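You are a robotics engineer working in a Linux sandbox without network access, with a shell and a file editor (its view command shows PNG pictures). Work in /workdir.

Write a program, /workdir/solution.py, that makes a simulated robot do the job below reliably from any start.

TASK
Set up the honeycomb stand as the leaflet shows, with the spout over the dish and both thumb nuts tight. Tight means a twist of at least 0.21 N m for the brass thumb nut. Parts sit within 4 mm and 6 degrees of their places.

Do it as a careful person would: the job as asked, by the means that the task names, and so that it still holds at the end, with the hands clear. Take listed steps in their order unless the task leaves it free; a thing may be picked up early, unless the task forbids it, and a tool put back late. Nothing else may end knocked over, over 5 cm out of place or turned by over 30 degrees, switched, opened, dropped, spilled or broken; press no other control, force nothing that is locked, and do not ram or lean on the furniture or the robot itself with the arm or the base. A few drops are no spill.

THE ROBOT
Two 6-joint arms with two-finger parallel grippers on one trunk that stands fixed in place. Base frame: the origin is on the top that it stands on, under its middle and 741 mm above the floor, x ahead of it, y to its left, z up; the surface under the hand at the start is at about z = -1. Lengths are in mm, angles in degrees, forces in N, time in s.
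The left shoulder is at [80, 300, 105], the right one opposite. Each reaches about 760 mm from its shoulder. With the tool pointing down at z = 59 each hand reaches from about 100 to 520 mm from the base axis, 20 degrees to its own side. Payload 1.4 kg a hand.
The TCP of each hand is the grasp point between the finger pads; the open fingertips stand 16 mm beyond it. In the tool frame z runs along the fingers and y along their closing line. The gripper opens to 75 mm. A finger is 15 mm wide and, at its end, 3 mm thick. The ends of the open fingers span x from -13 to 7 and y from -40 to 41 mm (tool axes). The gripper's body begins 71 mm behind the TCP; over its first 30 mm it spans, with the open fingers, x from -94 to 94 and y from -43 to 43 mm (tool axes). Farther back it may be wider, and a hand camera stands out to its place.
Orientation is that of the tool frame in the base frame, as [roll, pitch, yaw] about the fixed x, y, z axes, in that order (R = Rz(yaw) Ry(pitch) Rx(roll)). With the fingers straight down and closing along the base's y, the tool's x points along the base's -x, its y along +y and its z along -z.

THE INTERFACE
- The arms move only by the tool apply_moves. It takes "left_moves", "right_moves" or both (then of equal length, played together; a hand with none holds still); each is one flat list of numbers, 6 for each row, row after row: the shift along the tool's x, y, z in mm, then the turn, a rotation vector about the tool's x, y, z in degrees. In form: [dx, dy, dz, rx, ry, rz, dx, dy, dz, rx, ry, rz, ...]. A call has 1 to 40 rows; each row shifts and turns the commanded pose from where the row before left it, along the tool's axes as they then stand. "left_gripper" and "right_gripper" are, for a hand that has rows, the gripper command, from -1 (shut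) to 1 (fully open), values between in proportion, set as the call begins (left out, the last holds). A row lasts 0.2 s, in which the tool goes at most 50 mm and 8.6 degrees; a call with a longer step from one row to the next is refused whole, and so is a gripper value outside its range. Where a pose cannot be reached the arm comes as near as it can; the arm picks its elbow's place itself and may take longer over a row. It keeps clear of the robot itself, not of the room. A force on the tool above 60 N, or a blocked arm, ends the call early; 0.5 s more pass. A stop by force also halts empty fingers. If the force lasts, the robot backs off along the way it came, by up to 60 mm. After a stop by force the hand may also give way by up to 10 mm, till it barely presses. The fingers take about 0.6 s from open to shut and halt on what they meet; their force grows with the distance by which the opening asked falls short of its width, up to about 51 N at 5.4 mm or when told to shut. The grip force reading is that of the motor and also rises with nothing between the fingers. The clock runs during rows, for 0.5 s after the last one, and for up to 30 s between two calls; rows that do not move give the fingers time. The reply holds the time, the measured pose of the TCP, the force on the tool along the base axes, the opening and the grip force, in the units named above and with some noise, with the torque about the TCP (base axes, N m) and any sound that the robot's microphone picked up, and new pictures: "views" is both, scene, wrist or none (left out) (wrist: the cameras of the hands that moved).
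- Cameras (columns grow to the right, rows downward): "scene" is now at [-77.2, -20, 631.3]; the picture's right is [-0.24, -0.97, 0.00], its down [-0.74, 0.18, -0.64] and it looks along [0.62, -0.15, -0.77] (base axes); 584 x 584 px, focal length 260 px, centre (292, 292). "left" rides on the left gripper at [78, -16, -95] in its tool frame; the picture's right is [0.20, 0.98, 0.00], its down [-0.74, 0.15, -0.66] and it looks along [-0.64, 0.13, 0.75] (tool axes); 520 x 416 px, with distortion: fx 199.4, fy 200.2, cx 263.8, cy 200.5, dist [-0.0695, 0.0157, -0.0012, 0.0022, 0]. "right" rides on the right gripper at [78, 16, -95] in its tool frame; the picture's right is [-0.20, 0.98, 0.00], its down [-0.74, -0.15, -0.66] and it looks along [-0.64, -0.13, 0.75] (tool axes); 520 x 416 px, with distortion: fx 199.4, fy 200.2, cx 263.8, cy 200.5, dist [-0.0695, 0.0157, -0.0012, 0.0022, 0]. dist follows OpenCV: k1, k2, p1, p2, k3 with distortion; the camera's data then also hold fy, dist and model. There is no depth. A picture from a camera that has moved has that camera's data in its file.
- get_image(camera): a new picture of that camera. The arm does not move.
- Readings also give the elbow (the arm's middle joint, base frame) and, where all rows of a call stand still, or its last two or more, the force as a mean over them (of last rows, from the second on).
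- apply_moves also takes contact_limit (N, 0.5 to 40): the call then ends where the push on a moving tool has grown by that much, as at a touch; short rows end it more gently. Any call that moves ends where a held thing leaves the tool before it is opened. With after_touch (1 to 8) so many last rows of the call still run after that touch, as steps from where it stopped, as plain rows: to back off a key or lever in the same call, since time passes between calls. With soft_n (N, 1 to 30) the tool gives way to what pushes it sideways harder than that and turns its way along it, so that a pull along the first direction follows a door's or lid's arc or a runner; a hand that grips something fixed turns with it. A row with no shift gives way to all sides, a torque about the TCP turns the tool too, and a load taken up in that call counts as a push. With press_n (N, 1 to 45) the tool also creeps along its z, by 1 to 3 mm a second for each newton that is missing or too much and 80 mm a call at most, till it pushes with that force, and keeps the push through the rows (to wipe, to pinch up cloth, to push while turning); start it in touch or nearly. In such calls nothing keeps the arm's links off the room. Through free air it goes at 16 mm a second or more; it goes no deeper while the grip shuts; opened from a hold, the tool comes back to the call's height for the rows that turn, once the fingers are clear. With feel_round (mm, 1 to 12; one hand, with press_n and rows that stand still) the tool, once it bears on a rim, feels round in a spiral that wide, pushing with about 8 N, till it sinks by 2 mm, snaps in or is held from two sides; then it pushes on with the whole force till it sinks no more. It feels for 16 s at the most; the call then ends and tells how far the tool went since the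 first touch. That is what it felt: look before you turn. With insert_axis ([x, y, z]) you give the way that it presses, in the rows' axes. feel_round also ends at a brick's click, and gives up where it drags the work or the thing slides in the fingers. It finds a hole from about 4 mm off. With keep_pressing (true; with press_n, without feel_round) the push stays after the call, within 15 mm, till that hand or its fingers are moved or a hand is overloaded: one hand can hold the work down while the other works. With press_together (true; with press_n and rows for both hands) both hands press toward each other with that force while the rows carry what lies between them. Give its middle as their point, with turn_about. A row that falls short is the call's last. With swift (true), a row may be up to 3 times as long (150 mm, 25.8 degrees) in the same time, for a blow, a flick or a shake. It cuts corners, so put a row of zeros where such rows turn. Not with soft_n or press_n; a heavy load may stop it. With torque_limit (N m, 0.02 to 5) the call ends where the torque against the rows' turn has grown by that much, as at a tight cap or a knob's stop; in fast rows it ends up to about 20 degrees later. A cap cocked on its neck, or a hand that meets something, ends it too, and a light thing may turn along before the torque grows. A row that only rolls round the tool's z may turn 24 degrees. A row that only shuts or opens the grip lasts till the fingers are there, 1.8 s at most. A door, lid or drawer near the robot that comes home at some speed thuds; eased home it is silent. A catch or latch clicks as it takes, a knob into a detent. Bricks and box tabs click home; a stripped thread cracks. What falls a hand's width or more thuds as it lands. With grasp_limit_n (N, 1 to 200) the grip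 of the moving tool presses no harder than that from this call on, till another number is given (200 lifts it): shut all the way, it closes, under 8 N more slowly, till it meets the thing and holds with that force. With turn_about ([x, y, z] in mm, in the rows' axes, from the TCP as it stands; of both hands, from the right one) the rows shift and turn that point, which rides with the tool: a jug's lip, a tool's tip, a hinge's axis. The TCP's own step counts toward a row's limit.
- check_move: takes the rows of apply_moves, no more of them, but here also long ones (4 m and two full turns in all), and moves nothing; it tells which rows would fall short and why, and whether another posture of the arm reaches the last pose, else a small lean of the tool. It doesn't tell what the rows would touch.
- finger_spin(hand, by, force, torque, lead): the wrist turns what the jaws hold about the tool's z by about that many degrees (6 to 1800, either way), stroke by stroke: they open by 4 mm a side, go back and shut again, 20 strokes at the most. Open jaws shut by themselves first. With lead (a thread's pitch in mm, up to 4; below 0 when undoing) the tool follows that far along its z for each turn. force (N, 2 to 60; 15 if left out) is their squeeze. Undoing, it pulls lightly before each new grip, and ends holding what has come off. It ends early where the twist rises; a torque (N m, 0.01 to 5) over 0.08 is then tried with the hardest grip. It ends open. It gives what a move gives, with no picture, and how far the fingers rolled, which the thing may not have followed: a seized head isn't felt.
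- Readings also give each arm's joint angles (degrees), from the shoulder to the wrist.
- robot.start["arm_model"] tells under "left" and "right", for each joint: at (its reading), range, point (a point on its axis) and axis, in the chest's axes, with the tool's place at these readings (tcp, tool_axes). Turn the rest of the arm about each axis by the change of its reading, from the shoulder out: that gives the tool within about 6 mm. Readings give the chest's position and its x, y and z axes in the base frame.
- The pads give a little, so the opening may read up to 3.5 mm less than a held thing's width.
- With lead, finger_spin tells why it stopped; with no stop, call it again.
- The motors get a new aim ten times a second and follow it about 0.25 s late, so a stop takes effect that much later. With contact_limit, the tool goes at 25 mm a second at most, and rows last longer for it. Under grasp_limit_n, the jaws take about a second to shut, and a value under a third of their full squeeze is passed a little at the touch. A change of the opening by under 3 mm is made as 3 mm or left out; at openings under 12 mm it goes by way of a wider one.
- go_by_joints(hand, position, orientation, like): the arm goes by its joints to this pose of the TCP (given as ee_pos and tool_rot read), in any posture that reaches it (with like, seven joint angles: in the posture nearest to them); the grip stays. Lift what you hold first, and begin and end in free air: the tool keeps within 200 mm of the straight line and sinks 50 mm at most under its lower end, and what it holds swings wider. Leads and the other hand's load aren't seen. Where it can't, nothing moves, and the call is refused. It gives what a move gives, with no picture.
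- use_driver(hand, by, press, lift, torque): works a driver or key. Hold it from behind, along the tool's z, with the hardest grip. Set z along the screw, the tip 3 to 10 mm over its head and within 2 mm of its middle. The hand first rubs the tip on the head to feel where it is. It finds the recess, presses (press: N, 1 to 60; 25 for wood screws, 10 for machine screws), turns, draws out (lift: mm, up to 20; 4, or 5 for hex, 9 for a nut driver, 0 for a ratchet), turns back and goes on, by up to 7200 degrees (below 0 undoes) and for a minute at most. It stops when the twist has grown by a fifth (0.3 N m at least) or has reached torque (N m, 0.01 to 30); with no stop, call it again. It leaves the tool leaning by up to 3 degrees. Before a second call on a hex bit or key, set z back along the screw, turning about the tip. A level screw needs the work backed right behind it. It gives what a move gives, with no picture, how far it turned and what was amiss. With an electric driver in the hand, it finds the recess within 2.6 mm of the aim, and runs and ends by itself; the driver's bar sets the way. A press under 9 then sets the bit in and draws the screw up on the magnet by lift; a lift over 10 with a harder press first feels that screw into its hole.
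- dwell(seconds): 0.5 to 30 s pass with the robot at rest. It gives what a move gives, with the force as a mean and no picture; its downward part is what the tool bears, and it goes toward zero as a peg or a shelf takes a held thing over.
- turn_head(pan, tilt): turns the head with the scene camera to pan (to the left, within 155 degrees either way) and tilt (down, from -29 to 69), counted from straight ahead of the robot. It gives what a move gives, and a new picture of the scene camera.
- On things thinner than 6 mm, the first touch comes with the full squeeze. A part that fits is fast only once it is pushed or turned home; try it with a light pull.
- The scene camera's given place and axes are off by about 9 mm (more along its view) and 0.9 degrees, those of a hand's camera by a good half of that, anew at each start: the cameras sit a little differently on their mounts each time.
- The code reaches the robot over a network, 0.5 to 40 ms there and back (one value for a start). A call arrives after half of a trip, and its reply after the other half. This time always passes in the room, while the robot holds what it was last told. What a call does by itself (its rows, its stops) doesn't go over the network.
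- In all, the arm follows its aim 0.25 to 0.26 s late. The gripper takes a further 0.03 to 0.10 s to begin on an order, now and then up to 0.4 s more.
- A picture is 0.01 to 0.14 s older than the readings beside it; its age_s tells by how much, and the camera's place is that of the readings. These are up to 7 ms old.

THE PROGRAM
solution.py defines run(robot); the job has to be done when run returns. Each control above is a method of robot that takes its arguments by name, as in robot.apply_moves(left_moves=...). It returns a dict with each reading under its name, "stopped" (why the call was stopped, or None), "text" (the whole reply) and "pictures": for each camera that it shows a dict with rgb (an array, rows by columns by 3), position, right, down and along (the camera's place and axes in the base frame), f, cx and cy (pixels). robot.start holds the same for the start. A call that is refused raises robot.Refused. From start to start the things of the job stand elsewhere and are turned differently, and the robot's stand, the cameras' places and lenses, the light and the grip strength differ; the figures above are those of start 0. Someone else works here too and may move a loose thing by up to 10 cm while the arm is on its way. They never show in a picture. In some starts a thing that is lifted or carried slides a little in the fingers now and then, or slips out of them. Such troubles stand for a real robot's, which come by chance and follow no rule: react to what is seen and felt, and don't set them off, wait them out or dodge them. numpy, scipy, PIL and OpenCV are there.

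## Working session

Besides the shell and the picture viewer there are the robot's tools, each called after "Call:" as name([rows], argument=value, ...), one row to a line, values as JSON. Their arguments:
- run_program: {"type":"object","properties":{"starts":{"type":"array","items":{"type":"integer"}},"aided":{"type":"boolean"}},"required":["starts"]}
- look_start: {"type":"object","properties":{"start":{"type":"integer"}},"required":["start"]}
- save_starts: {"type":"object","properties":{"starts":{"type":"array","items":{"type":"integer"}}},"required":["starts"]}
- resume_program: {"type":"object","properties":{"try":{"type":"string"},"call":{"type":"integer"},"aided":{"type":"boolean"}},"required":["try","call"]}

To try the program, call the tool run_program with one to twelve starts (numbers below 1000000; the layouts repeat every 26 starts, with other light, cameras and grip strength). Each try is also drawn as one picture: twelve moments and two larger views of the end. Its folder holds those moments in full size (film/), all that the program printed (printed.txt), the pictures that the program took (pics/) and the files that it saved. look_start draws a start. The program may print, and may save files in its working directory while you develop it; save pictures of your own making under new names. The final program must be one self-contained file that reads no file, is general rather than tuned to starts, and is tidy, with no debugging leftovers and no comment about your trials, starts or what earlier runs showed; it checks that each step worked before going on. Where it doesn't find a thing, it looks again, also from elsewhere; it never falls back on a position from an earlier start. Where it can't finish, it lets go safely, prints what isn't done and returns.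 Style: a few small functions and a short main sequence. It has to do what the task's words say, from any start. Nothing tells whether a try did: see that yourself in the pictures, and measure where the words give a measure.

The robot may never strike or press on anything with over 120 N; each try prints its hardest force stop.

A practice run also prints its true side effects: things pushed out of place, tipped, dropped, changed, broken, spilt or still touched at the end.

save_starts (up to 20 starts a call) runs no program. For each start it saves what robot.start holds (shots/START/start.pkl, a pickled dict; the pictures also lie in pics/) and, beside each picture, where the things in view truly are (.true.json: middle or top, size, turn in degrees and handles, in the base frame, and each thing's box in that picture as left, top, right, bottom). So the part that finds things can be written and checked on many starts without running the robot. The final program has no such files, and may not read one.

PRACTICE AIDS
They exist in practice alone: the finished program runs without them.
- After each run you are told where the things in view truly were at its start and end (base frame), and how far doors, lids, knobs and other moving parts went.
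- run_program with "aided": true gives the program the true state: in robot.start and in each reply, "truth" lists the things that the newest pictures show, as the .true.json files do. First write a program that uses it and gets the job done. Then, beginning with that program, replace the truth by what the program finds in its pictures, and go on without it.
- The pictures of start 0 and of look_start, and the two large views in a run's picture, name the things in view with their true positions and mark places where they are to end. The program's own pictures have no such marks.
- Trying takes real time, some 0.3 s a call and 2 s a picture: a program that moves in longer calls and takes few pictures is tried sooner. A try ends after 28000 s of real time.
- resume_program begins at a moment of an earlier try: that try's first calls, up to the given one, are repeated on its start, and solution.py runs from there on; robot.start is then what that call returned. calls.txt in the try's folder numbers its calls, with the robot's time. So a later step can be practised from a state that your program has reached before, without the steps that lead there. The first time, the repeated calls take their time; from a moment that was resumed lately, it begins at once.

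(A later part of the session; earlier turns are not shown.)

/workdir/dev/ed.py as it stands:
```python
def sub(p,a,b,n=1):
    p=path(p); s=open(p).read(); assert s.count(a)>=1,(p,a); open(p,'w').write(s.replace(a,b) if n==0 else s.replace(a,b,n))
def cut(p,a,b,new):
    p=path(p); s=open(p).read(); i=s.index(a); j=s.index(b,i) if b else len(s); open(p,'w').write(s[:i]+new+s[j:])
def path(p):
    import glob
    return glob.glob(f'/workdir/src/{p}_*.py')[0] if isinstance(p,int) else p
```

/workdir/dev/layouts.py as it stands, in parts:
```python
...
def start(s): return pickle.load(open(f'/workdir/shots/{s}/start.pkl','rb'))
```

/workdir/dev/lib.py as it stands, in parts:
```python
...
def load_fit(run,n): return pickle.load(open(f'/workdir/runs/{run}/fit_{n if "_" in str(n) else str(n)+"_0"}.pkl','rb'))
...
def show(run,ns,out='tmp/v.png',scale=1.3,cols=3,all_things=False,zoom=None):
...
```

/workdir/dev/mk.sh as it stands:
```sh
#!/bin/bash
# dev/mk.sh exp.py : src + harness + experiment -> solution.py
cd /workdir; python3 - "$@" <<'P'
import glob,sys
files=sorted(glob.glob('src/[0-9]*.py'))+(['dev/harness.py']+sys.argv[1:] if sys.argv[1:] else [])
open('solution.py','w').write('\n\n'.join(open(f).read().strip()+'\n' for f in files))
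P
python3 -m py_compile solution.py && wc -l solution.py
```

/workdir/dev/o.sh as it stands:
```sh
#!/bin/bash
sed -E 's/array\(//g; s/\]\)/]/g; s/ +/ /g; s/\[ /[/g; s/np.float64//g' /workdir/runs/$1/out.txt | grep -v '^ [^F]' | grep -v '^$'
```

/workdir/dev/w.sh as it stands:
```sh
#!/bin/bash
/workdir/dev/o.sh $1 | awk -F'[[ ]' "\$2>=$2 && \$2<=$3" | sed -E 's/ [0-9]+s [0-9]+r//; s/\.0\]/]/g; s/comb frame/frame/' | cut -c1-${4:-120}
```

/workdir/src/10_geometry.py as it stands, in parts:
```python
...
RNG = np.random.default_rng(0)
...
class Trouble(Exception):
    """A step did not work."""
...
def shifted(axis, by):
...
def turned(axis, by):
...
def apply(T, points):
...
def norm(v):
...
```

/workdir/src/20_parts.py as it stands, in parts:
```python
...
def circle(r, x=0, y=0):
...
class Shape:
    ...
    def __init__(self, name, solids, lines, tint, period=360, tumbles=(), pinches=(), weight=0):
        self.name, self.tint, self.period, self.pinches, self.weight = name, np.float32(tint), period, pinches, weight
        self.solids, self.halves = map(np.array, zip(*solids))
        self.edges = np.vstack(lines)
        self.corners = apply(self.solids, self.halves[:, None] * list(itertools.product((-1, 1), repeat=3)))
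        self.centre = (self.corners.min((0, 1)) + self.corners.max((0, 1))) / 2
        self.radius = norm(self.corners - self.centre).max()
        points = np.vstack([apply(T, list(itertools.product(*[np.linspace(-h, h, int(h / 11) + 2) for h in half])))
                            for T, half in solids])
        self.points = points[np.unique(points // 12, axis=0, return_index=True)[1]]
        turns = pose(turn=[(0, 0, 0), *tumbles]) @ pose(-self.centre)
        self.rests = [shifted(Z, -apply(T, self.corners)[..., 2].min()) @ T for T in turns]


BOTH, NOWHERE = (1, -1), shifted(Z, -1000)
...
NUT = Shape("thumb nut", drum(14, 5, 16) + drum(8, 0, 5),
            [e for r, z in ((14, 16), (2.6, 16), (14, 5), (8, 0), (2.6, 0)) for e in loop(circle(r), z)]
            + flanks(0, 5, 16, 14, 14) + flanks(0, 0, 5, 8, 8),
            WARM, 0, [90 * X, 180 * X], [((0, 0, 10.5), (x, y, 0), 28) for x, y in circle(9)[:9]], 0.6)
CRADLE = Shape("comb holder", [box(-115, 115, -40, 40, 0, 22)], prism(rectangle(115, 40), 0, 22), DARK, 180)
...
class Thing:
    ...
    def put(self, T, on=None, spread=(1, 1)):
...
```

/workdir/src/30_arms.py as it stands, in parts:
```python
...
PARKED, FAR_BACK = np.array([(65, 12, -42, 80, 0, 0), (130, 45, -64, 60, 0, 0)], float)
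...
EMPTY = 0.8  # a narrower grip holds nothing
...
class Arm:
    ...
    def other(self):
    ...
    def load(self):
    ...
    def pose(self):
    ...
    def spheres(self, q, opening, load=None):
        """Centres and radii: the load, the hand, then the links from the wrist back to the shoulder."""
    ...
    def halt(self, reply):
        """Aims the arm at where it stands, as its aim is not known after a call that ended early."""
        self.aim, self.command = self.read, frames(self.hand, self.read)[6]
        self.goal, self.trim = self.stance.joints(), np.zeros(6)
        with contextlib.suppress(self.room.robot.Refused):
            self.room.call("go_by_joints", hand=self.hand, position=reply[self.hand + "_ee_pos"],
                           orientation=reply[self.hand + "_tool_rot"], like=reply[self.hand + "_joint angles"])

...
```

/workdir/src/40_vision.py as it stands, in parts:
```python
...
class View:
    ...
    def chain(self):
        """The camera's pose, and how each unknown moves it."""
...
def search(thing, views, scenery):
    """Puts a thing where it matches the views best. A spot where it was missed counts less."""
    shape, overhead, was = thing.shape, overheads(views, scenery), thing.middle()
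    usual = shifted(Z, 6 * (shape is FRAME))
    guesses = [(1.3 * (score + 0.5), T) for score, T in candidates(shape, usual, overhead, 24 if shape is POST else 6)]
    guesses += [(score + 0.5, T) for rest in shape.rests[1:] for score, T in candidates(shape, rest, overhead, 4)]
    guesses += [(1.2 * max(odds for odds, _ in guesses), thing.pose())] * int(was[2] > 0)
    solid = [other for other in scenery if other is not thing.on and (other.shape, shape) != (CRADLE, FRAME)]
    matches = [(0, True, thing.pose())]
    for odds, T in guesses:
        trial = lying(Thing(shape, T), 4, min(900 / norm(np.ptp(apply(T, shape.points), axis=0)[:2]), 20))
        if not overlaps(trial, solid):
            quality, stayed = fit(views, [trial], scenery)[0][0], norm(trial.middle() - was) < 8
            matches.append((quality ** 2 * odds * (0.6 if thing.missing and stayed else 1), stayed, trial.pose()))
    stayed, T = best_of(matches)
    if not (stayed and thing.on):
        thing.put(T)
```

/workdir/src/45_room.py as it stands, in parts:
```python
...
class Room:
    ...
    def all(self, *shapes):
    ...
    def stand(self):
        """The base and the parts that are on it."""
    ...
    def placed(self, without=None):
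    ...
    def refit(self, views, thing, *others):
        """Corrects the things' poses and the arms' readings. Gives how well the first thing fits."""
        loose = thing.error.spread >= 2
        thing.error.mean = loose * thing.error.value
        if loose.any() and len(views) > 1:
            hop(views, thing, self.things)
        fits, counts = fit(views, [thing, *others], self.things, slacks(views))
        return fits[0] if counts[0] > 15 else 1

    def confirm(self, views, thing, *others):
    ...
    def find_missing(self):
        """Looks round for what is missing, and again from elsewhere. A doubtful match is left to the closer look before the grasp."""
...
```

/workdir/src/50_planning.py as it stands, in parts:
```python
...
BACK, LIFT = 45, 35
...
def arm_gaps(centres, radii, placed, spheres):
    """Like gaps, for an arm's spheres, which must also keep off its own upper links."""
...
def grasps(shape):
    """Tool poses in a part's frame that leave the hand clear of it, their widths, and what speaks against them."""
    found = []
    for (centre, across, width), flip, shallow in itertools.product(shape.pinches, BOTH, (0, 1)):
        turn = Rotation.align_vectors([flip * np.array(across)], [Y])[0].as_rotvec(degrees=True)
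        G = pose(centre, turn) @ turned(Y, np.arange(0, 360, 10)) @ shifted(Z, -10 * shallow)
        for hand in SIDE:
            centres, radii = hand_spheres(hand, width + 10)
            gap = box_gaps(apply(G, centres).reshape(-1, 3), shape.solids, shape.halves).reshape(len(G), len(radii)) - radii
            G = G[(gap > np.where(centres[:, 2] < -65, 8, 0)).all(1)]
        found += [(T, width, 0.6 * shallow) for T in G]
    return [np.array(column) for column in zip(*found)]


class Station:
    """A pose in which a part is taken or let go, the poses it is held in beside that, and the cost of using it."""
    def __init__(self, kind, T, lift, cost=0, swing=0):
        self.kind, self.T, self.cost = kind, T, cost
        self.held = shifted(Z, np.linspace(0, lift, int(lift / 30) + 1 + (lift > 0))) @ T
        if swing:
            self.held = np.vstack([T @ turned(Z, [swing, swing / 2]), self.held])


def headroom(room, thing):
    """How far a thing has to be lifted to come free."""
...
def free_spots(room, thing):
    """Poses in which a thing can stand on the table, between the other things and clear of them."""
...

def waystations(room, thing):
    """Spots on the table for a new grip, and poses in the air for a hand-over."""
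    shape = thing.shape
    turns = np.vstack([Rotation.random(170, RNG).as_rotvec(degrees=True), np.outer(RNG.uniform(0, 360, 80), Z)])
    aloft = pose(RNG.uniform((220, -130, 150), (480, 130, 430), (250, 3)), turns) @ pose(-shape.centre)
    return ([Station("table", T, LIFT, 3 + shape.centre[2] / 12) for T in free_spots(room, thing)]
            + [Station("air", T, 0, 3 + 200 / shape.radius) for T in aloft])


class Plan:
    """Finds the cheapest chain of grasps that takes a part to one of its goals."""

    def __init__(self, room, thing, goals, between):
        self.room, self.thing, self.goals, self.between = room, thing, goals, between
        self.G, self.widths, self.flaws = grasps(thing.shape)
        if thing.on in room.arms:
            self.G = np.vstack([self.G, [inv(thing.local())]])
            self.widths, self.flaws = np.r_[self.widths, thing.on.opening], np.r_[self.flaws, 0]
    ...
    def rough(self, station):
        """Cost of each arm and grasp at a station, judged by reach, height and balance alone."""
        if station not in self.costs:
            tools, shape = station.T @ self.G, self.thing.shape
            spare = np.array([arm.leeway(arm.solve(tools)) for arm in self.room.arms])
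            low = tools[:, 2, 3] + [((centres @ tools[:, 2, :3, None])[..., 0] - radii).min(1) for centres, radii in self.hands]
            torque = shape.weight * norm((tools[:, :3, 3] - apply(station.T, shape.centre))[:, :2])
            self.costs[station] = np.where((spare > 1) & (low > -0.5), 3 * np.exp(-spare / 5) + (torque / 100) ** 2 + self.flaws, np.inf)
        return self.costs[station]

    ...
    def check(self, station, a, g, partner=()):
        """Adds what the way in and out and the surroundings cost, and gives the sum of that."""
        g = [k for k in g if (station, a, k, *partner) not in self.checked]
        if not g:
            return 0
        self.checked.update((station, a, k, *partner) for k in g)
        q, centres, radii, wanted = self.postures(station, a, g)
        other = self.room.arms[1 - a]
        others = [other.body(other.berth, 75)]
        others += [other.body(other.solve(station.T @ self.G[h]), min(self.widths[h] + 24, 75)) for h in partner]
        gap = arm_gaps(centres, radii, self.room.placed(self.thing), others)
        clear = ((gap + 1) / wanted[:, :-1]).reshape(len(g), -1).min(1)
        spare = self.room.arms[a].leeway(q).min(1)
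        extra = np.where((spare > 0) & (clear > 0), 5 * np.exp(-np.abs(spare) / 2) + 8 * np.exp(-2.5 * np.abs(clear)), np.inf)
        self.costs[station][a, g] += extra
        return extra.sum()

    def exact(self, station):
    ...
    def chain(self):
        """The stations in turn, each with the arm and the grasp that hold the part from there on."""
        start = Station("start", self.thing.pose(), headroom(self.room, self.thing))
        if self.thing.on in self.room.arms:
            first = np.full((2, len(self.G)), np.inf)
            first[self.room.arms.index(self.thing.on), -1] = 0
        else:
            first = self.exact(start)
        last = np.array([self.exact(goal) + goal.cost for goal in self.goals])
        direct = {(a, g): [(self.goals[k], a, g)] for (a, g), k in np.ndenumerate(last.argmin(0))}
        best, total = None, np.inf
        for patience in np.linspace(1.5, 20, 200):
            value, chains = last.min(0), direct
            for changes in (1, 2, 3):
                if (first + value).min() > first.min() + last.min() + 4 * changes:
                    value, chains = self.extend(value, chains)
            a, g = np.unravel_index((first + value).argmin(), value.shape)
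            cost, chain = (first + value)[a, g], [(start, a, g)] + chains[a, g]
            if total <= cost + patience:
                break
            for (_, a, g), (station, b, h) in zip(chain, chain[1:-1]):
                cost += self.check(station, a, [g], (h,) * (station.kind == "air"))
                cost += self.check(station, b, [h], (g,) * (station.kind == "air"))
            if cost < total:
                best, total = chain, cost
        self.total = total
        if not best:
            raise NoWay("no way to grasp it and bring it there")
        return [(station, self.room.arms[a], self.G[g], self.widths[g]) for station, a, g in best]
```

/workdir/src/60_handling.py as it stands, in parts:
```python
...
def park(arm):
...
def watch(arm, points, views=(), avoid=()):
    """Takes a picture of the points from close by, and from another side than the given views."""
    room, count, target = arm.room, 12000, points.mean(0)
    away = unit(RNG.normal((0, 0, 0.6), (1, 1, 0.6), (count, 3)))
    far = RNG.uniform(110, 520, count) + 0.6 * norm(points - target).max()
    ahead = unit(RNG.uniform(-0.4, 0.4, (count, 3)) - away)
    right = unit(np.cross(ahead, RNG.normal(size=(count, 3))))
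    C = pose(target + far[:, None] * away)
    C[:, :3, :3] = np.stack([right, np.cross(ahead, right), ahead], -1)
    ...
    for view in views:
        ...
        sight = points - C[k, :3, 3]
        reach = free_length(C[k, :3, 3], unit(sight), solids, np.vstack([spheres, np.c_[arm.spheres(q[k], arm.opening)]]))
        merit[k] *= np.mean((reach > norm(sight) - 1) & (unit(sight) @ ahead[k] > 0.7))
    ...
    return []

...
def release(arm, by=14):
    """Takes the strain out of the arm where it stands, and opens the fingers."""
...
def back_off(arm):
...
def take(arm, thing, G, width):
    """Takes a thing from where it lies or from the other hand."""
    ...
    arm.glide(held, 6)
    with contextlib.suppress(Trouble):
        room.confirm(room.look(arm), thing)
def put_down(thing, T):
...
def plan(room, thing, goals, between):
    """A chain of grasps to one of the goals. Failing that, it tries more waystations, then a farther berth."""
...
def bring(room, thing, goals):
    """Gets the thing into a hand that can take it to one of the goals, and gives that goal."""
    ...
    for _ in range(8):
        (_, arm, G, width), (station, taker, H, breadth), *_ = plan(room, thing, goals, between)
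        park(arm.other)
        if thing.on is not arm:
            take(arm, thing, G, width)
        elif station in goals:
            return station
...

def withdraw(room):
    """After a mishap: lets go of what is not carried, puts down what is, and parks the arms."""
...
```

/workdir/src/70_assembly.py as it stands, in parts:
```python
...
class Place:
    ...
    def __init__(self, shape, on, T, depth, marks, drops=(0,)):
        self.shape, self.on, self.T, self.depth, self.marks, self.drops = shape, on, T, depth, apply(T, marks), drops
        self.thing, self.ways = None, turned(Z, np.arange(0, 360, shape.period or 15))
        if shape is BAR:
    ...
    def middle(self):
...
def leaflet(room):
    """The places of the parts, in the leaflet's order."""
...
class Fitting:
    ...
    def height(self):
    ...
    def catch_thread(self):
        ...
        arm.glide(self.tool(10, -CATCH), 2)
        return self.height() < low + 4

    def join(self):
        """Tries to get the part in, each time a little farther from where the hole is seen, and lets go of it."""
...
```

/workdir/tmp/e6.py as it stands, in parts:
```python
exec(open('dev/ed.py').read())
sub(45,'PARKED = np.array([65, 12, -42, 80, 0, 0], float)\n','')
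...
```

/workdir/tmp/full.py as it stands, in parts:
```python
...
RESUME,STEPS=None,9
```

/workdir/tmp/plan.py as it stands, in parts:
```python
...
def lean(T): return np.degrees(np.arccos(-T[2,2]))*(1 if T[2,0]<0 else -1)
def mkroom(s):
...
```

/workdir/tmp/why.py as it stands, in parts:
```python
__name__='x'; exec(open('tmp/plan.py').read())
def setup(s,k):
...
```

```bash
cd /workdir && ls runs/025_start24/ck_* runs/025_start4/ck_* runs/025_start5/ck_* | tr '\n' ' ' | sed 's/runs.025_start//g'; cat > tmp/nl.py <<'E'
__name__='x'; exec(open('tmp/plan.py').read())
for s in range(26):
    room=mkroom(s); o=[]
    for place in leaflet(room):
        sh=place.shape; free=[t for t in room.all(sh) if t not in room.stand()]
        if not free: continue
        t=min(free,key=lambda t:norm(t.middle()-place.middle()))
        if sh is NUT:
            goals=list(place.goals()); P=Plan(room,t,goals,[]); L=np.array([lean(G) for G in P.G]).round()
            c=np.min([P.exact(g) for g in goals],0); st=P.exact(Station('start',t.pose(),LIFT))
            rng=lambda m:f'{L[m].min():.0f}..{L[m].max():.0f}' if m.any() else '-'
            o.append(f'up{t.pose()[2,2]:.0f} start '+' '.join(rng(st[a]<9) for a in (0,1))+' goal '+' '.join(rng(c[a]<3)+'/'+rng(c[a]<99) for a in (0,1)))
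        t.put(place.T,place.on)
    print(s,' || '.join(o),flush=True)
E
python3 tmp/nl.py
```

```text
24/ck_113.pkl 24/ck_153.pkl 24/ck_190.pkl 24/ck_198.pkl 24/ck_268.pkl 24/ck_310.pkl 24/ck_317.pkl 24/ck_365.pkl 24/ck_463.pkl 24/ck_557.pkl 24/ck_612.pkl 24/ck_705.pkl 24/ck_715.pkl 24/ck_79.pkl 24/ck_812.pkl 24/ck_910.pkl 4/ck_144.pkl 4/ck_178.pkl 4/ck_241.pkl 4/ck_282.pkl 4/ck_316.pkl 4/ck_453.pkl 4/ck_547.pkl 4/ck_55.pkl 4/ck_631.pkl 4/ck_759.pkl 4/ck_85.pkl 4/ck_862.pkl 4/ck_925.pkl 4/ck_929.pkl 5/ck_126.pkl 5/ck_165.pkl 5/ck_206.pkl 5/ck_249.pkl 5/ck_278.pkl 5/ck_417.pkl 5/ck_481.pkl 5/ck_485.pkl 5/ck_55.pkl 5/ck_84.pkl 0 up1 start 30..40 -20..50 goal 50..100/50..100 30..110/30..110 || up1 start -30..50 -30..50 goal 30..110/30..110 40..100/40..100
1 up1 start 50..50 -30..40 goal 50..110/50..110 30..100/30..100 || up1 start - -30..50 goal 90..90/90..90 30..100/20..100
2 up1 start -30..50 -10..50 goal 30..100/20..100 50..90/50..100 || up1 start -10..50 -20..50 goal 30..90/30..100 30..110/20..110
3 up1 start -30..50 -30..50 goal 40..110/40..110 30..100/30..100 || up1 start - -30..50 goal 80..90/70..100 30..90/20..90
4 up1 start -30..50 -30..50 goal 30..90/30..90 60..110/60..110 || up1 start -30..50 -30..50 goal -/30..40 50..110/50..110
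5 up1 start - -30..50 goal 50..110/50..110 -/30..40
6 up1 start -30..50 30..50 goal 30..100/30..100 50..110/50..110 || up1 start 40..50 -30..50 goal 30..100/30..100 -/-
7 up1 start -30..50 30..50 goal 30..100/20..110 60..100/60..100 || up1 start 40..50 -30..50 goal 30..100/30..100 30..110/30..110
8 up1 start -30..50 -30..50 goal 30..100/20..100 30..110/30..110 || up1 start - -30..50 goal 30..100/30..100 40..100/40..100
9 up1 start 40..50 -30..50 goal 40..100/40..100 30..110/30..110 || up1 start -30..50 -30..50 goal 30..110/30..110 50..100/50..100
10 up1 start -30..50 -30..50 goal 30..50/30..60 30..110/30..110 || up1 start -30..50 -30..50 goal 30..90/30..90 50..100/50..100
11 up1 start -30..50 -30..10 goal 50..100/50..100 30..110/20..110 || up1 start - -30..50 goal 30..110/30..110 40..100/40..100
12 up1 start - -30..50 goal 50..100/50..100 30..100/30..100 || up1 start - -30..50 goal 30..110/30..110 30..100/20..110
13 up1 start -30..50 -30..50 goal 30..50/30..60 50..90/50..100 || up1 start - -30..50 goal 30..90/30..90 30..110/30..110
14 up1 start -30..50 -30..50 goal 30..90/20..100 30..110/30..110 || up1 start -30..50 -30..50 goal 30..90/30..100 60..100/60..100
15 up1 start - -30..50 goal 40..90/40..100 30..50/30..60 || up1 start 40..40 -30..50 goal 30..110/30..110 30..90/30..90
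16 up1 start -30..50 -30..50 goal 30..100/30..110 80..100/80..100 || up1 start -30..50 -30..50 goal 30..100/30..100 50..110/50..110
17 up1 start -30..50 -30..50 goal 30..60/30..70 30..90/30..100 || up1 start 40..50 -30..50 goal 30..90/30..90 30..100/20..110
18 up1 start -30..50 30..50 goal 30..90/30..90 40..100/30..100 || up1 start 50..50 -30..50 goal 30..60/30..60 30..100/30..110
19 up1 start -30..50 -30..50 goal 30..80/20..80 50..90/50..100 || up1 start -20..50 - goal 30..90/30..90 30..110/30..110
20 up1 start -30..50 -30..50 goal 30..110/30..110 70..100/70..100 || up1 start - -30..50 goal 40..100/40..100 40..110/30..110
21 up1 start 20..50 -30..0 goal 40..100/30..100 30..90/30..100 || up1 start - -30..-20 goal 30..110/30..110 30..100/20..100
22 up1 start -20..40 -20..50 goal 30..100/30..110 70..100/70..100 || up1 start -30..50 -30..50 goal 30..100/30..100 30..110/30..110
23 up1 start -20..50 -30..50 goal 30..100/30..100 40..90/40..100 || up1 start -30..50 -30..30 goal 30..100/30..110 30..100/20..110
24 up1 start -30..50 30..50 goal 50..100/50..100 90..90/90..90 || up1 start -30..20 -30..50 goal 30..100/30..110 30..110/30..110
25 up1 start -30..50 -30..50 goal 30..60/30..60 30..110/30..110 || up1 start -30..50 50..50 goal 30..90/30..90 40..100/40..100
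```

```bash
cd /workdir && cat > tmp/nh.py <<'E'
__name__='x'; exec(open('tmp/plan.py').read())
for run,k,ns in (('025_start24',6,(376,400,424,448)),('025_start4',7,(463,509,557,582,641))):
  for n in ns:
    room,views,things,tr,res=load_fit(run,n); t=things[0]; place=leaflet(room)[k]
    goals=list(place.goals()); P=Plan(room,t,goals,waystations(room,t)); L=np.array([lean(G) for G in P.G]).round()
    c=np.min([P.exact(g) for g in goals],0)
    print(run,n,t.on.hand,'held lean',L[-1],'cost',c[:,-1],{int(l):c[:,:-1][:,L[:-1]==l].min(1).round(1).tolist() for l in (30,40,50,60,70)})
    ch=P.chain(); print('   ',[(s.kind,a.hand[0],round(lean(G))) for s,a,G,w in ch],round(P.total,1))
E
python3 tmp/nh.py
```

```text
025_start24 376 left held lean -33.0 cost [inf inf] {30: [inf, inf], 40: [inf, inf], 50: [0.2, inf], 60: [0.2, inf], 70: [0.2, inf]}
    [('start', 'l', -33), ('table', 'l', 50), ('goal', 'l', 50)] 11.8
025_start24 400 left held lean -32.0 cost [inf inf] {30: [inf, inf], 40: [inf, inf], 50: [0.2, inf], 60: [0.2, inf], 70: [0.2, inf]}
    [('start', 'l', -32), ('table', 'l', 50), ('goal', 'l', 50)] 11.7
025_start24 424 left held lean 0.0 cost [inf inf] {30: [inf, inf], 40: [inf, inf], 50: [0.2, inf], 60: [0.2, inf], 70: [0.2, inf]}
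    [('start', 'l', 0), ('table', 'l', 50), ('goal', 'l', 50)] 11.7
025_start24 448 left held lean -31.0 cost [inf inf] {30: [inf, inf], 40: [inf, inf], 50: [0.2, inf], 60: [0.2, inf], 70: [0.2, inf]}
    [('start', 'l', -31), ('table', 'l', 50), ('goal', 'l', 50)] 11.7
025_start4 463 left held lean -10.0 cost [inf inf] {30: [2.6, inf], 40: [6.0, inf], 50: [inf, 0.2], 60: [inf, 0.2], 70: [inf, 0.3]}
    [('start', 'l', -10), ('table', 'r', 50), ('goal', 'r', 50)] 11.7
025_start4 509 left held lean -31.0 cost [inf inf] {30: [2.6, inf], 40: [6.0, inf], 50: [inf, 0.2], 60: [inf, 0.2], 70: [inf, 0.3]}
    [('start', 'l', -31), ('table', 'r', 50), ('goal', 'r', 50)] 11.7
025_start4 557 right held lean 20.0 cost [inf inf] {30: [2.6, inf], 40: [6.0, inf], 50: [inf, 0.2], 60: [inf, 0.2], 70: [inf, 0.3]}
    [('start', 'r', 20), ('table', 'r', 50), ('goal', 'r', 50)] 11.7
025_start4 582 right held lean 11.0 cost [inf inf] {30: [2.6, inf], 40: [6.0, inf], 50: [inf, 0.2], 60: [inf, 0.2], 70: [inf, 0.3]}
    [('start', 'r', 11), ('table', 'r', 50), ('goal', 'r', 50)] 11.7
025_start4 641 left held lean 30.0 cost [4.79  inf] {30: [2.6, inf], 40: [6.0, inf], 50: [inf, 0.5], 60: [inf, 0.4], 70: [inf, 0.4]}
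    [('start', 'l', 30), ('goal', 'l', 30)] 4.8
```

```bash
cd /workdir && for r in 025_start11 025_start24 025_start14; do python3 tmp/gap.py $r; done; python3 - <<'E'
exec(open('dev/lib.py').read())
show('025_start14',['354_0','658_0'],scale=0.9,cols=4)
E
dev/w.sh 025_start14 340 356; dev/w.sh 025_start14 650 660; grep -h 'conf base' runs/02[45]_*/out.txt | awk '{print $6,$7}' | sort | uniq -c | tr '\n' ';'
```

```text
319 time_s: 862.3 [-77.  29.   7.  18. -26.  27.] ['other 61 #12 [ 146. -222.  127.] r13 vs [  66. -314.  105.   50.]']
193 time_s: 556.6 [-27. -41.  65.  62.  51. -88.] ['own 16 #62 [ 149. -296.   94.] r12 vs [  73. -307.  105.   50.]']
197 time_s: 560.3 [-30. -40.  64.  66.  51. -92.] ['own 11 #62 [ 145. -299.   97.] r12 vs [  73. -307.  105.   50.]']
315 time_s: 816.1 [ 84. -44.  68.  37. -30.  44.] ['pole 89 #7 [  84. -121.   79.] r13 vs [-5.  0. 75. 48.]', 'own 45 #78 [  40. -186.   95.] r7 vs [  62. -285.  105.   50.]']
710 time_s: 1829.2 [-83.  -9.  52.  60.  13.  46.] ['pole 51 #84 [ 89.  57. 157.] r38 vs [-5.  0. 75. 48.]', 'own 33 #31 [ 98. 199.  80.] r13 vs [ 62. 285. 105.  50.]']
76 time_s: 259.2 [ 96. -14.   6.  42. -42. 101.] ['pole 55 #82 [-34.  73. 374.] r19 vs [-90.   0. 340.  24.]', 'other 45 #0 [108. 118. 360.] r3 vs [168. 179. 383.  40.]']
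[345] conf frame 1 [0.8] [-2.3 -0.3 -3] 2.3
[345] took left 23.8 [-19.7 -0.6 89.9]
[354] conf base 4 [0.5] [0.0 0.0 0] 0.0
[354] PRINT frame: the base is not where it was
[658] conf base 4 [0.5] [0.0 0.0 0] 0.0
[658] PRINT thumb nut: the base is not where it was
      1 1 [0.7];      1 1 [1.0];      1 1 [1.4];      1 2 [0.6];      3 2 [0.7];     13 2 [0.8];      8 2 [0.9];     13 2 [1.0];     14 2 [1.1];     14 2 [1.2];     17 2 [1.3];     11 2 [1.4];      5 2 [1.5];      2 2 [1.6];      1 2 [1.9];      6 4 [0.5];      7 4 [0.6];      8 4 [0.7];     19 4 [0.8];     28 4 [0.9];     23 4 [1.0];     23 4 [1.1];     17 4 [1.2];     14 4 [1.3];      7 4 [1.4];      2 4 [1.5];      1 4 [1.6];      1 4 [1.7];
```

View /workdir/tmp/v.png

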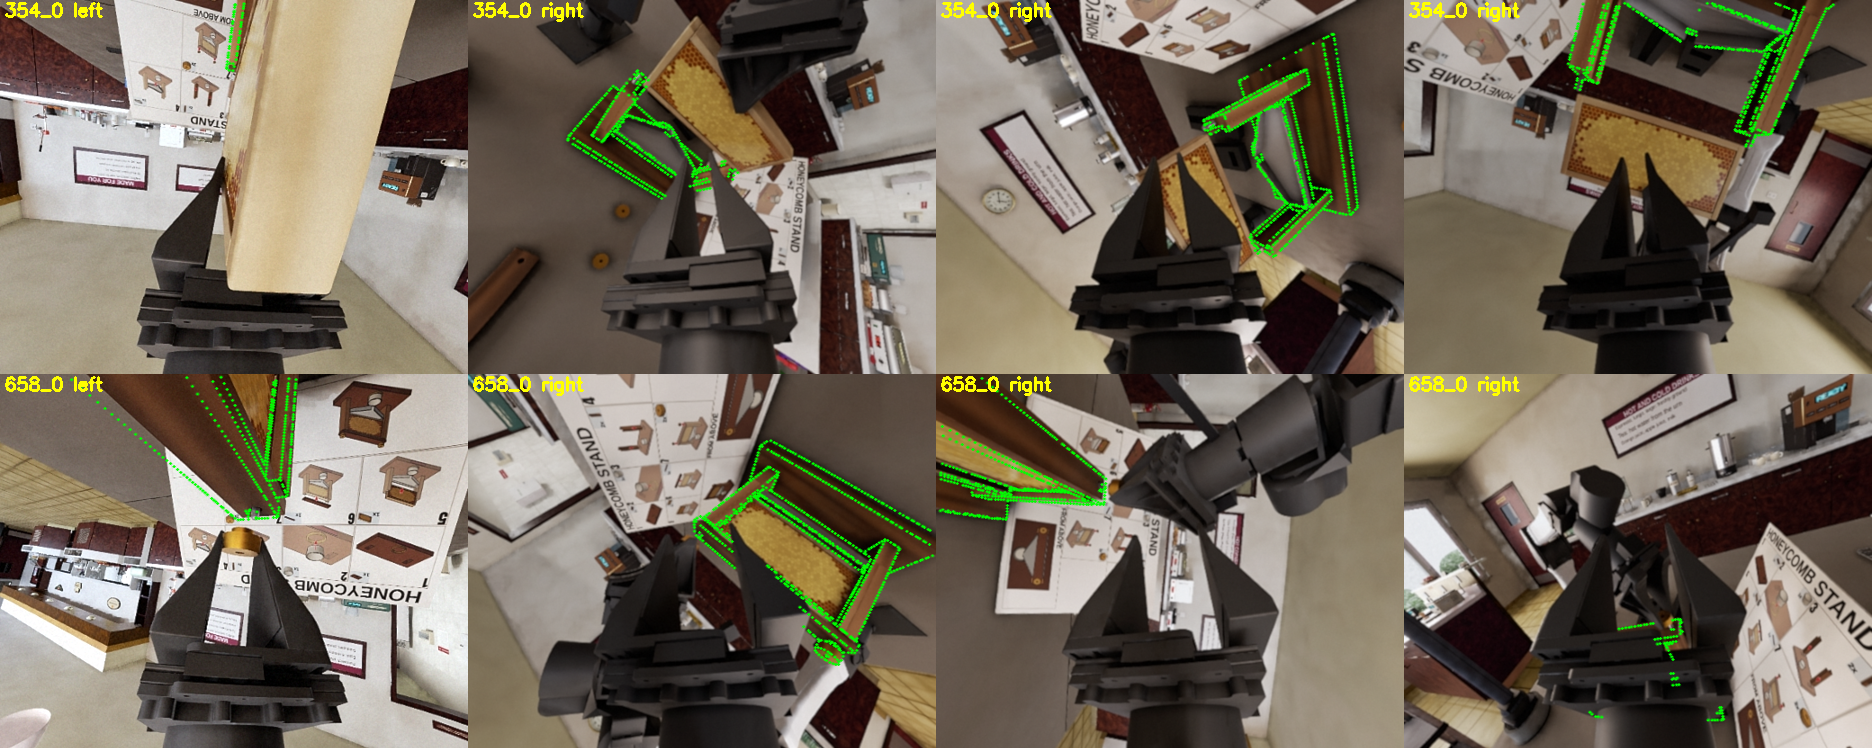

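```bash
cd /workdir && python3 - <<'E'
exec(open('dev/ed.py').read())
sub(30,"contextlib.suppress(self.room.robot.Refused)","contextlib.suppress(Trouble)")
sub(70,"return self.height() < low + 4","return self.height() < low + 7.3")
sub(45,'''        """Corrects the things' poses and the arms' readings. Gives how well the first thing fits."""''','''        """Corrects the things' poses and the arms' readings. Gives how well the first thing fits, with what it bears."""''')
sub(45,'''        return fits[0] if counts[0] > 15 else 1
''','''        counts[1:] *= np.array([other.on is thing for other in others], bool)
        return np.average(fits, weights=counts) if counts.sum() > 15 else 1
''')
sub(60,"np.vstack([spheres, np.c_[arm.spheres(q[k], arm.opening)]]))","np.vstack([spheres, np.c_[arm.spheres(q[k], arm.opening)] + (0, 0, 0, 4)]))")
# nut: one pinch, many ways
sub(20,"[((0, 0, 10.5), (x, y, 0), 28) for x, y in circle(9)[:9]]","[((0, 0, 10.5), X, 28)]")
sub(20,'''        self.rests = [shifted(Z, -apply(T, self.corners)[..., 2].min()) @ T for T in turns]
''','''        self.rests, self.ways = [self.grounded(T) for T in turns], turned(Z, np.arange(0, 360, period or 15))

    def grounded(self, T):
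        return shifted(Z, -apply(T, self.corners)[..., 2].min()) @ T

    def settled(self, T):
        """The pose in which it comes to rest when it is let go over the table, tipped about its x axis at most."""
        rest = max(self.rests, key=lambda R: R[2, :3] @ T[2, :3])
        return pose(apply(T, self.centre) * (1, 1, 0), np.degrees(np.arctan2(T[1, 0], T[0, 0])) * Z) @ rest
''')
sub(70,"self.thing, self.ways = None, turned(Z, np.arange(0, 360, shape.period or 15))","self.thing, self.ways = None, shape.ways")
sub(50,"turned(Y, np.arange(0, 360, 10))","turned(Y, np.arange(0, 360, 5 if shape is NUT else 10))")
cut(50,"def waystations","class Plan",'''def waystations(room, thing):
    """Spots on the table for a new grip, and poses in the air for a hand-over. A nut is stood on its rim instead."""
    shape, spots = thing.shape, free_spots(room, thing)
    stations = [Station("table", T, LIFT, 3 + shape.centre[2] / 12) for T in spots]
    if shape is NUT:
        return stations + [Station("table", shape.grounded(T @ turned(X, tip)), LIFT, 6 + abs(tip - 93) / 6)
                           for T in spots for tip in (80, 90, 105)]
    turns = np.vstack([Rotation.random(170, RNG).as_rotvec(degrees=True), np.outer(RNG.uniform(0, 360, 80), Z)])
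    aloft = pose(RNG.uniform((220, -130, 150), (480, 130, 430), (250, 3)), turns) @ pose(-shape.centre)
    return stations + [Station("air", T, 0, 3 + 200 / shape.radius) for T in aloft]


''')
sub(50,'''        self.kind, self.T, self.cost = kind, T, cost
''','''        self.kind, self.T, self.cost = kind, T, cost
        self.grace = 1.5 if kind == "start" else 0.5  # what was planned for a later grip must still pass when it is due
''')
sub(50,"np.where((spare > 1) & (low > -0.5),","np.where((spare > 2 - station.grace) & (low > 0.5 - station.grace),")
sub(50,"clear = ((gap + 1) / wanted[:, :-1])","clear = ((gap + station.grace) / wanted[:, :-1])")
sub(50,'''        start = Station("start", self.thing.pose(), headroom(self.room, self.thing))
        if self.thing.on in self.room.arms:
            first = np.full((2, len(self.G)), np.inf)
            first[self.room.arms.index(self.thing.on), -1] = 0
        else:
            first = self.exact(start)
        last =''','''        thing, lift = self.thing, headroom(self.room, self.thing)
        starts = [Station("start", thing.pose() @ way, lift) for way in (NUT.ways if thing.shape is NUT else [np.eye(4)])]
        if thing.on in self.room.arms:
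            firsts = np.full((1, 2, len(self.G)), np.inf)
            firsts[0, self.room.arms.index(thing.on), -1] = 0
        else:
            firsts = np.array([self.exact(start) for start in starts])
        first, last = firsts.min(0),''')
sub(50,"[(start, a, g)] + chains[a, g]","[(starts[firsts[:, a, g].argmin()], a, g)] + chains[a, g]")
sub(60,"(_, arm, G, width), (station","(start, arm, G, width), (station")
sub(60,'''        if thing.on is not arm:
            take(''','''        if thing.on is not arm:
            thing.put(start.T)
            take(''')
sub(60,"    thing.put(T)\n    back_off","    thing.put(thing.shape.settled(T))\n    back_off")
cut(60,"def withdraw",None,'''def withdraw(room, keep=False):
    """Lets go of what is not carried, puts down what is unless it is to be kept, and parks the free arms."""
    for arm in room.arms:
        if arm.load and arm.opening < EMPTY:
            arm.load.missing = True
            arm.load.put(NOWHERE)
    for arm in sorted(room.arms, key=lambda a: a.load is not None):
        thing = arm.load
        if thing and keep and not any(other.missing for other in room.things):
            continue
        with contextlib.suppress(Trouble):
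            if thing:
                spots = [Station("table", shifted(Z, drop) @ T, LIFT, drop / 2)
                         for T, drop in zip(free_spots(room, thing), 15 * (0, 0, 8, 20))]
                put_down(thing, bring(room, thing, spots).T)
            elif arm_gaps(*arm.spheres(arm.goal[None], 75), room.placed(), []).min() < 15:
                release(arm)
                back_off(arm)
        for _ in range(3):
            with contextlib.suppress(Trouble):
                park(arm)


def persist(room, step, part):
    """Carries out a step, starting afresh after each mishap."""
    room.parking = PARKED
    for attempt in range(10):
        try:
            room.find_missing()
            return step(room, part)
        except Trouble as trouble:
            print(f"{part.shape.name}: {trouble}")
            room.busy.mishaps.append(room.busy.goal)
            withdraw(room, keep=attempt % 2 == 0)
    raise Trouble("too many mishaps")
''')
E
cat > tmp/nh.py <<'E'
__name__='x'; exec(open('tmp/plan.py').read())
for run,k,n in (('025_start24',6,365),('025_start4',7,453),('025_start4',7,925),('025_start5',7,481)):
  for rep in range(3):
    room=pickle.load(open(f'runs/{run}/ck_{n}.pkl','rb'))['room']; place=leaflet(room)[k]; t0=time.time()
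    t=min([t for t in room.all(NUT) if not t.on],key=lambda t:norm(t.middle()-place.middle()))
    goals=list(place.goals()); P=Plan(room,t,goals,waystations(room,t))
    try: ch=P.chain(); print(run,n,[(s.kind,round(np.degrees(np.arccos(s.T[2,2]*.99999))),a.hand[0],round(lean(s.T@G))) for s,a,G,w in ch],[round(lean(s.T@c[2])) for c,(s,*_) in zip(ch,ch[1:])],round(P.total,1),f'{time.time()-t0:.0f}s')
    except Trouble as e: print(run,n,e)
E
python3 tmp/nh.py
```

```text
025_start24 365 [('start', 0, 'l', 45), ('goal', 0, 'l', 45)] [45] 2.4 1s
025_start24 365 [('start', 0, 'l', 45), ('goal', 0, 'l', 45)] [45] 2.4 1s
025_start24 365 [('start', 0, 'l', 45), ('goal', 0, 'l', 45)] [45] 2.4 1s
025_start4 453 [('start', 0, 'l', 30), ('goal', 0, 'l', 30)] [30] 6.4 1s
025_start4 453 [('start', 0, 'l', 30), ('goal', 0, 'l', 30)] [30] 6.4 1s
025_start4 453 [('start', 0, 'l', 30), ('goal', 0, 'l', 30)] [30] 6.4 1s
025_start4 925 [('start', 180, 'l', -35), ('table', 105, 'r', -30), ('goal', 1, 'r', 75)] [40, 75] 17.2 1s
025_start4 925 [('start', 180, 'l', -35), ('table', 105, 'r', -30), ('goal', 1, 'r', 75)] [40, 75] 17.0 1s
025_start4 925 [('start', 180, 'l', -35), ('table', 105, 'r', -25), ('goal', 1, 'r', 80)] [40, 80] 17.8 1s
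025_start5 481 [('start', 180, 'r', -30), ('table', 105, 'l', -35), ('goal', 0, 'l', 70)] [45, 70] 13.5 1s
025_start5 481 [('start', 180, 'r', -30), ('table', 105, 'l', -30), ('goal', 0, 'l', 75)] [45, 75] 11.9 2s
025_start5 481 [('start', 180, 'r', -30), ('table', 105, 'l', -30), ('goal', 0, 'l', 75)] [45, 75] 11.9 1s
```

```bash
cd /workdir && cat > dev/res.sh <<'E'
#!/bin/bash
# dev/res.sh RUN call steps | dev/res.sh (no resume)
cd /workdir; if [ -z "$1" ]; then R="None,9"; else R="('$1',$2),${3:-9}"; fi
sed -i "s/^RESUME,STEPS=.*/RESUME,STEPS=$R/" tmp/full.py; dev/mk.sh tmp/full.py
E
chmod +x dev/res.sh; dev/res.sh 025_start5 481
```

```text
1762 solution.py
```

Call:
resume_program(try="025_start5", call=481, aided=true)

```text
start 5: the program ran to its end; ended at 1632 s after 162 calls; force stops 0; side effects: none; picture: runs/026_start5/film.png
truly, at the start (base frame, mm): honeycomb stand base middle [319.0, -240.0, 15.0], turned 13.0 degrees; grooved post middle [92.0, -31.0, 103.0], turned -72.0 degrees; grooved post middle [206.0, 24.0, 103.0], turned 140.0 degrees; honey dish middle [187.0, -638.0, 15.0], turned -50.0 degrees; honey gutter middle [422.0, -507.0, 9.0], turned -100.0 degrees; honeycomb frame middle [454.0, 8.0, 54.0], turned -102.0 degrees; top bar middle [318.0, -594.0, 4.0], turned -91.0 degrees; brass thumb nut middle [191.0, -482.0, 6.0], turned 127.0 degrees; post holder middle [316.0, 104.0, 12.0], turned -96.0 degrees; honeycomb stand leaflet middle [630.0, -222.0, 131.0], turned -96.0 degrees; comb holder middle [454.0, 8.0, 9.0], turned -102.0 degrees
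truly, at the end (base frame, mm): honeycomb stand base middle [319.0, -240.0, 15.0], turned 13.0 degrees; grooved post middle [205.0, -236.0, 112.0], turned 12.0 degrees; grooved post middle [420.0, -186.0, 112.0], turned -167.0 degrees; honey dish middle [329.0, -279.0, 42.0], turned 41.0 degrees; honey gutter middle [318.0, -232.0, 84.0], turned 13.0 degrees; honeycomb frame middle [313.0, -211.0, 145.0], turned -167.0 degrees; top bar middle [313.0, -212.0, 203.0], turned 13.0 degrees; brass thumb nut middle [202.0, -237.0, 217.0], turned 179.0 degrees; brass thumb nut middle [424.0, -186.0, 217.0], turned 24.0 degrees
```

```bash
cd /workdir; dev/w.sh 026_start5 0 999 150
```

```text
[481] checkpoint thumb nut
[485] conf thumb nut 1 [1.6] [-0.9 2.5 0] 0.1
[492] conf thumb nut 1 [1.2] [1.8 -0.0 6.5] 1.4
[492] took right 26.5 [-0.1 9.7 -3]
[506] conf thumb nut 2 [1.2] [-1.0 -2.4 -0] 2.0
[506] put down
[511] conf thumb nut 1 [1.1] [-1.4 2.9 -0] 1.2
[518] conf thumb nut 1 [1.4] [-1.1 -0.2 -1.3] 1.0
[518] took left 25.2 [0.2 8.7 12.3]
[522] conf base 2 [0.9] [-0.7 0.7 0] 0.3
[522] conf thumb nut 2 [1.1] [1.8 -0.0 1.2] 4.7
[525] settled [0.5 0.4 3.1] [-113.6 28.3 228]y-173t2 [113.5 29.2 219]y10t0
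[528] IN [0.5 -1.4 1.4] [-112.1 25.9 225]y157t1 [114.5 29.0 219]y11t0 
[531] stroke left 75 122.5
[537] conf thumb nut 2 [1.1] [0.1 -0.1 0.2] 0.1
[630] STOP stopped in row 9 (left hand): the torque grew by the amount asked; the commanded pose is now the measured one
[630] TEXT stopped in row 9 (left hand): the torque grew by the amount asked; the commanded pose is now the measured one
[636] STOP stopped in row 3 (left hand): the torque grew by the amount asked; the commanded pose is now the measured one
[636] TEXT stopped in row 3 (left hand): the torque grew by the amount asked; the commanded pose is now the measured one
[640] insp 2 1.3 [1.2 -0.5 0.7 -0.5 -0.1 -0] [-113.3 29.2 219]y166t0 [114.5 29.0 219]y11t0
[643] FINAL dish [1.0 -40.2 44]y28t0 | post [-110.2 29.5 114]y-1t0 [110.6 29.9 114]y-180t0 | tter [0.8 8.0 86]y0t0 | rame [0.7 29.6 147]y-180t0 | bar 
```

```bash
cd /workdir && dev/res.sh; grep -E 'PRINT.*(left the tool|slipped|not where|get hold)' runs/02[1345]_*/out.txt | sed -E 's/runs.//; s/.out.txt:/ /; s/ [0-9]+s [0-9]+r//; s/stopped in row [0-9]+//' | cut -c1-110 | awk '{k=$1; c[k]++; if (c[k]<=3) print}'
```

```text
1762 solution.py
021_start5 [177] PRINT comb frame:  (right hand): the held thing left the tool; the commanded pose is now the 
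023_start0 [308] PRINT top bar:  (right hand): the held thing left the tool; the commanded pose is now the mea
023_start0 [605] PRINT thumb nut: the fingers did not get hold of it
023_start0 [632] PRINT thumb nut:  (left hand): the held thing left the tool; the commanded pose is now the me
023_start12 [165] PRINT dish: the dish is not where it was
023_start22 [467] PRINT thumb nut: the thumb nut is not where it was
023_start22 [523] PRINT thumb nut: the thumb nut is not where it was
023_start22 [613] PRINT thumb nut: the thumb nut is not where it was
023_start7 [59] PRINT dish: the dish is not where it was
023_start7 [256] PRINT comb frame: the comb frame is not where it was
023_start7 [504] PRINT thumb nut:  (left hand): the held thing left the tool; the commanded pose is now the me
023_start8 [113] PRINT post: the fingers did not get hold of it
023_start8 [124] PRINT post: the fingers did not get hold of it
023_start8 [135] PRINT post: the fingers did not get hold of it
024_start10 [100] PRINT post:  (right hand): the held thing left the tool; the commanded pose is now the measu
024_start10 [597] PRINT thumb nut: the thumb nut is not where it was
024_start13 [469] PRINT comb frame: the base is not where it was
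024_start16 [253] PRINT comb frame:  (left hand): the held thing left the tool; the commanded pose is now the 
024_start4 [328] PRINT comb frame: the base is not where it was
024_start4 [442] PRINT comb frame: the comb frame is not where it was
024_start4 [484] PRINT comb frame:  (left hand): the held thing left the tool; the commanded pose is now the m
024_start8 [122] PRINT post: the post is not where it was
025_start14 [354] PRINT comb frame: the base is not where it was
025_start14 [658] PRINT thumb nut: the base is not where it was
025_start24 [560] PRINT thumb nut: the thumb nut is not where it was
025_start4 [873] PRINT thumb nut:  (left hand): the held thing left the tool; the commanded pose is now the me
025_start5 [429] PRINT thumb nut:  (right hand): the held thing left the tool; the commanded pose is now the m
025_start6 [305] PRINT comb frame: the comb frame is not where it was
```

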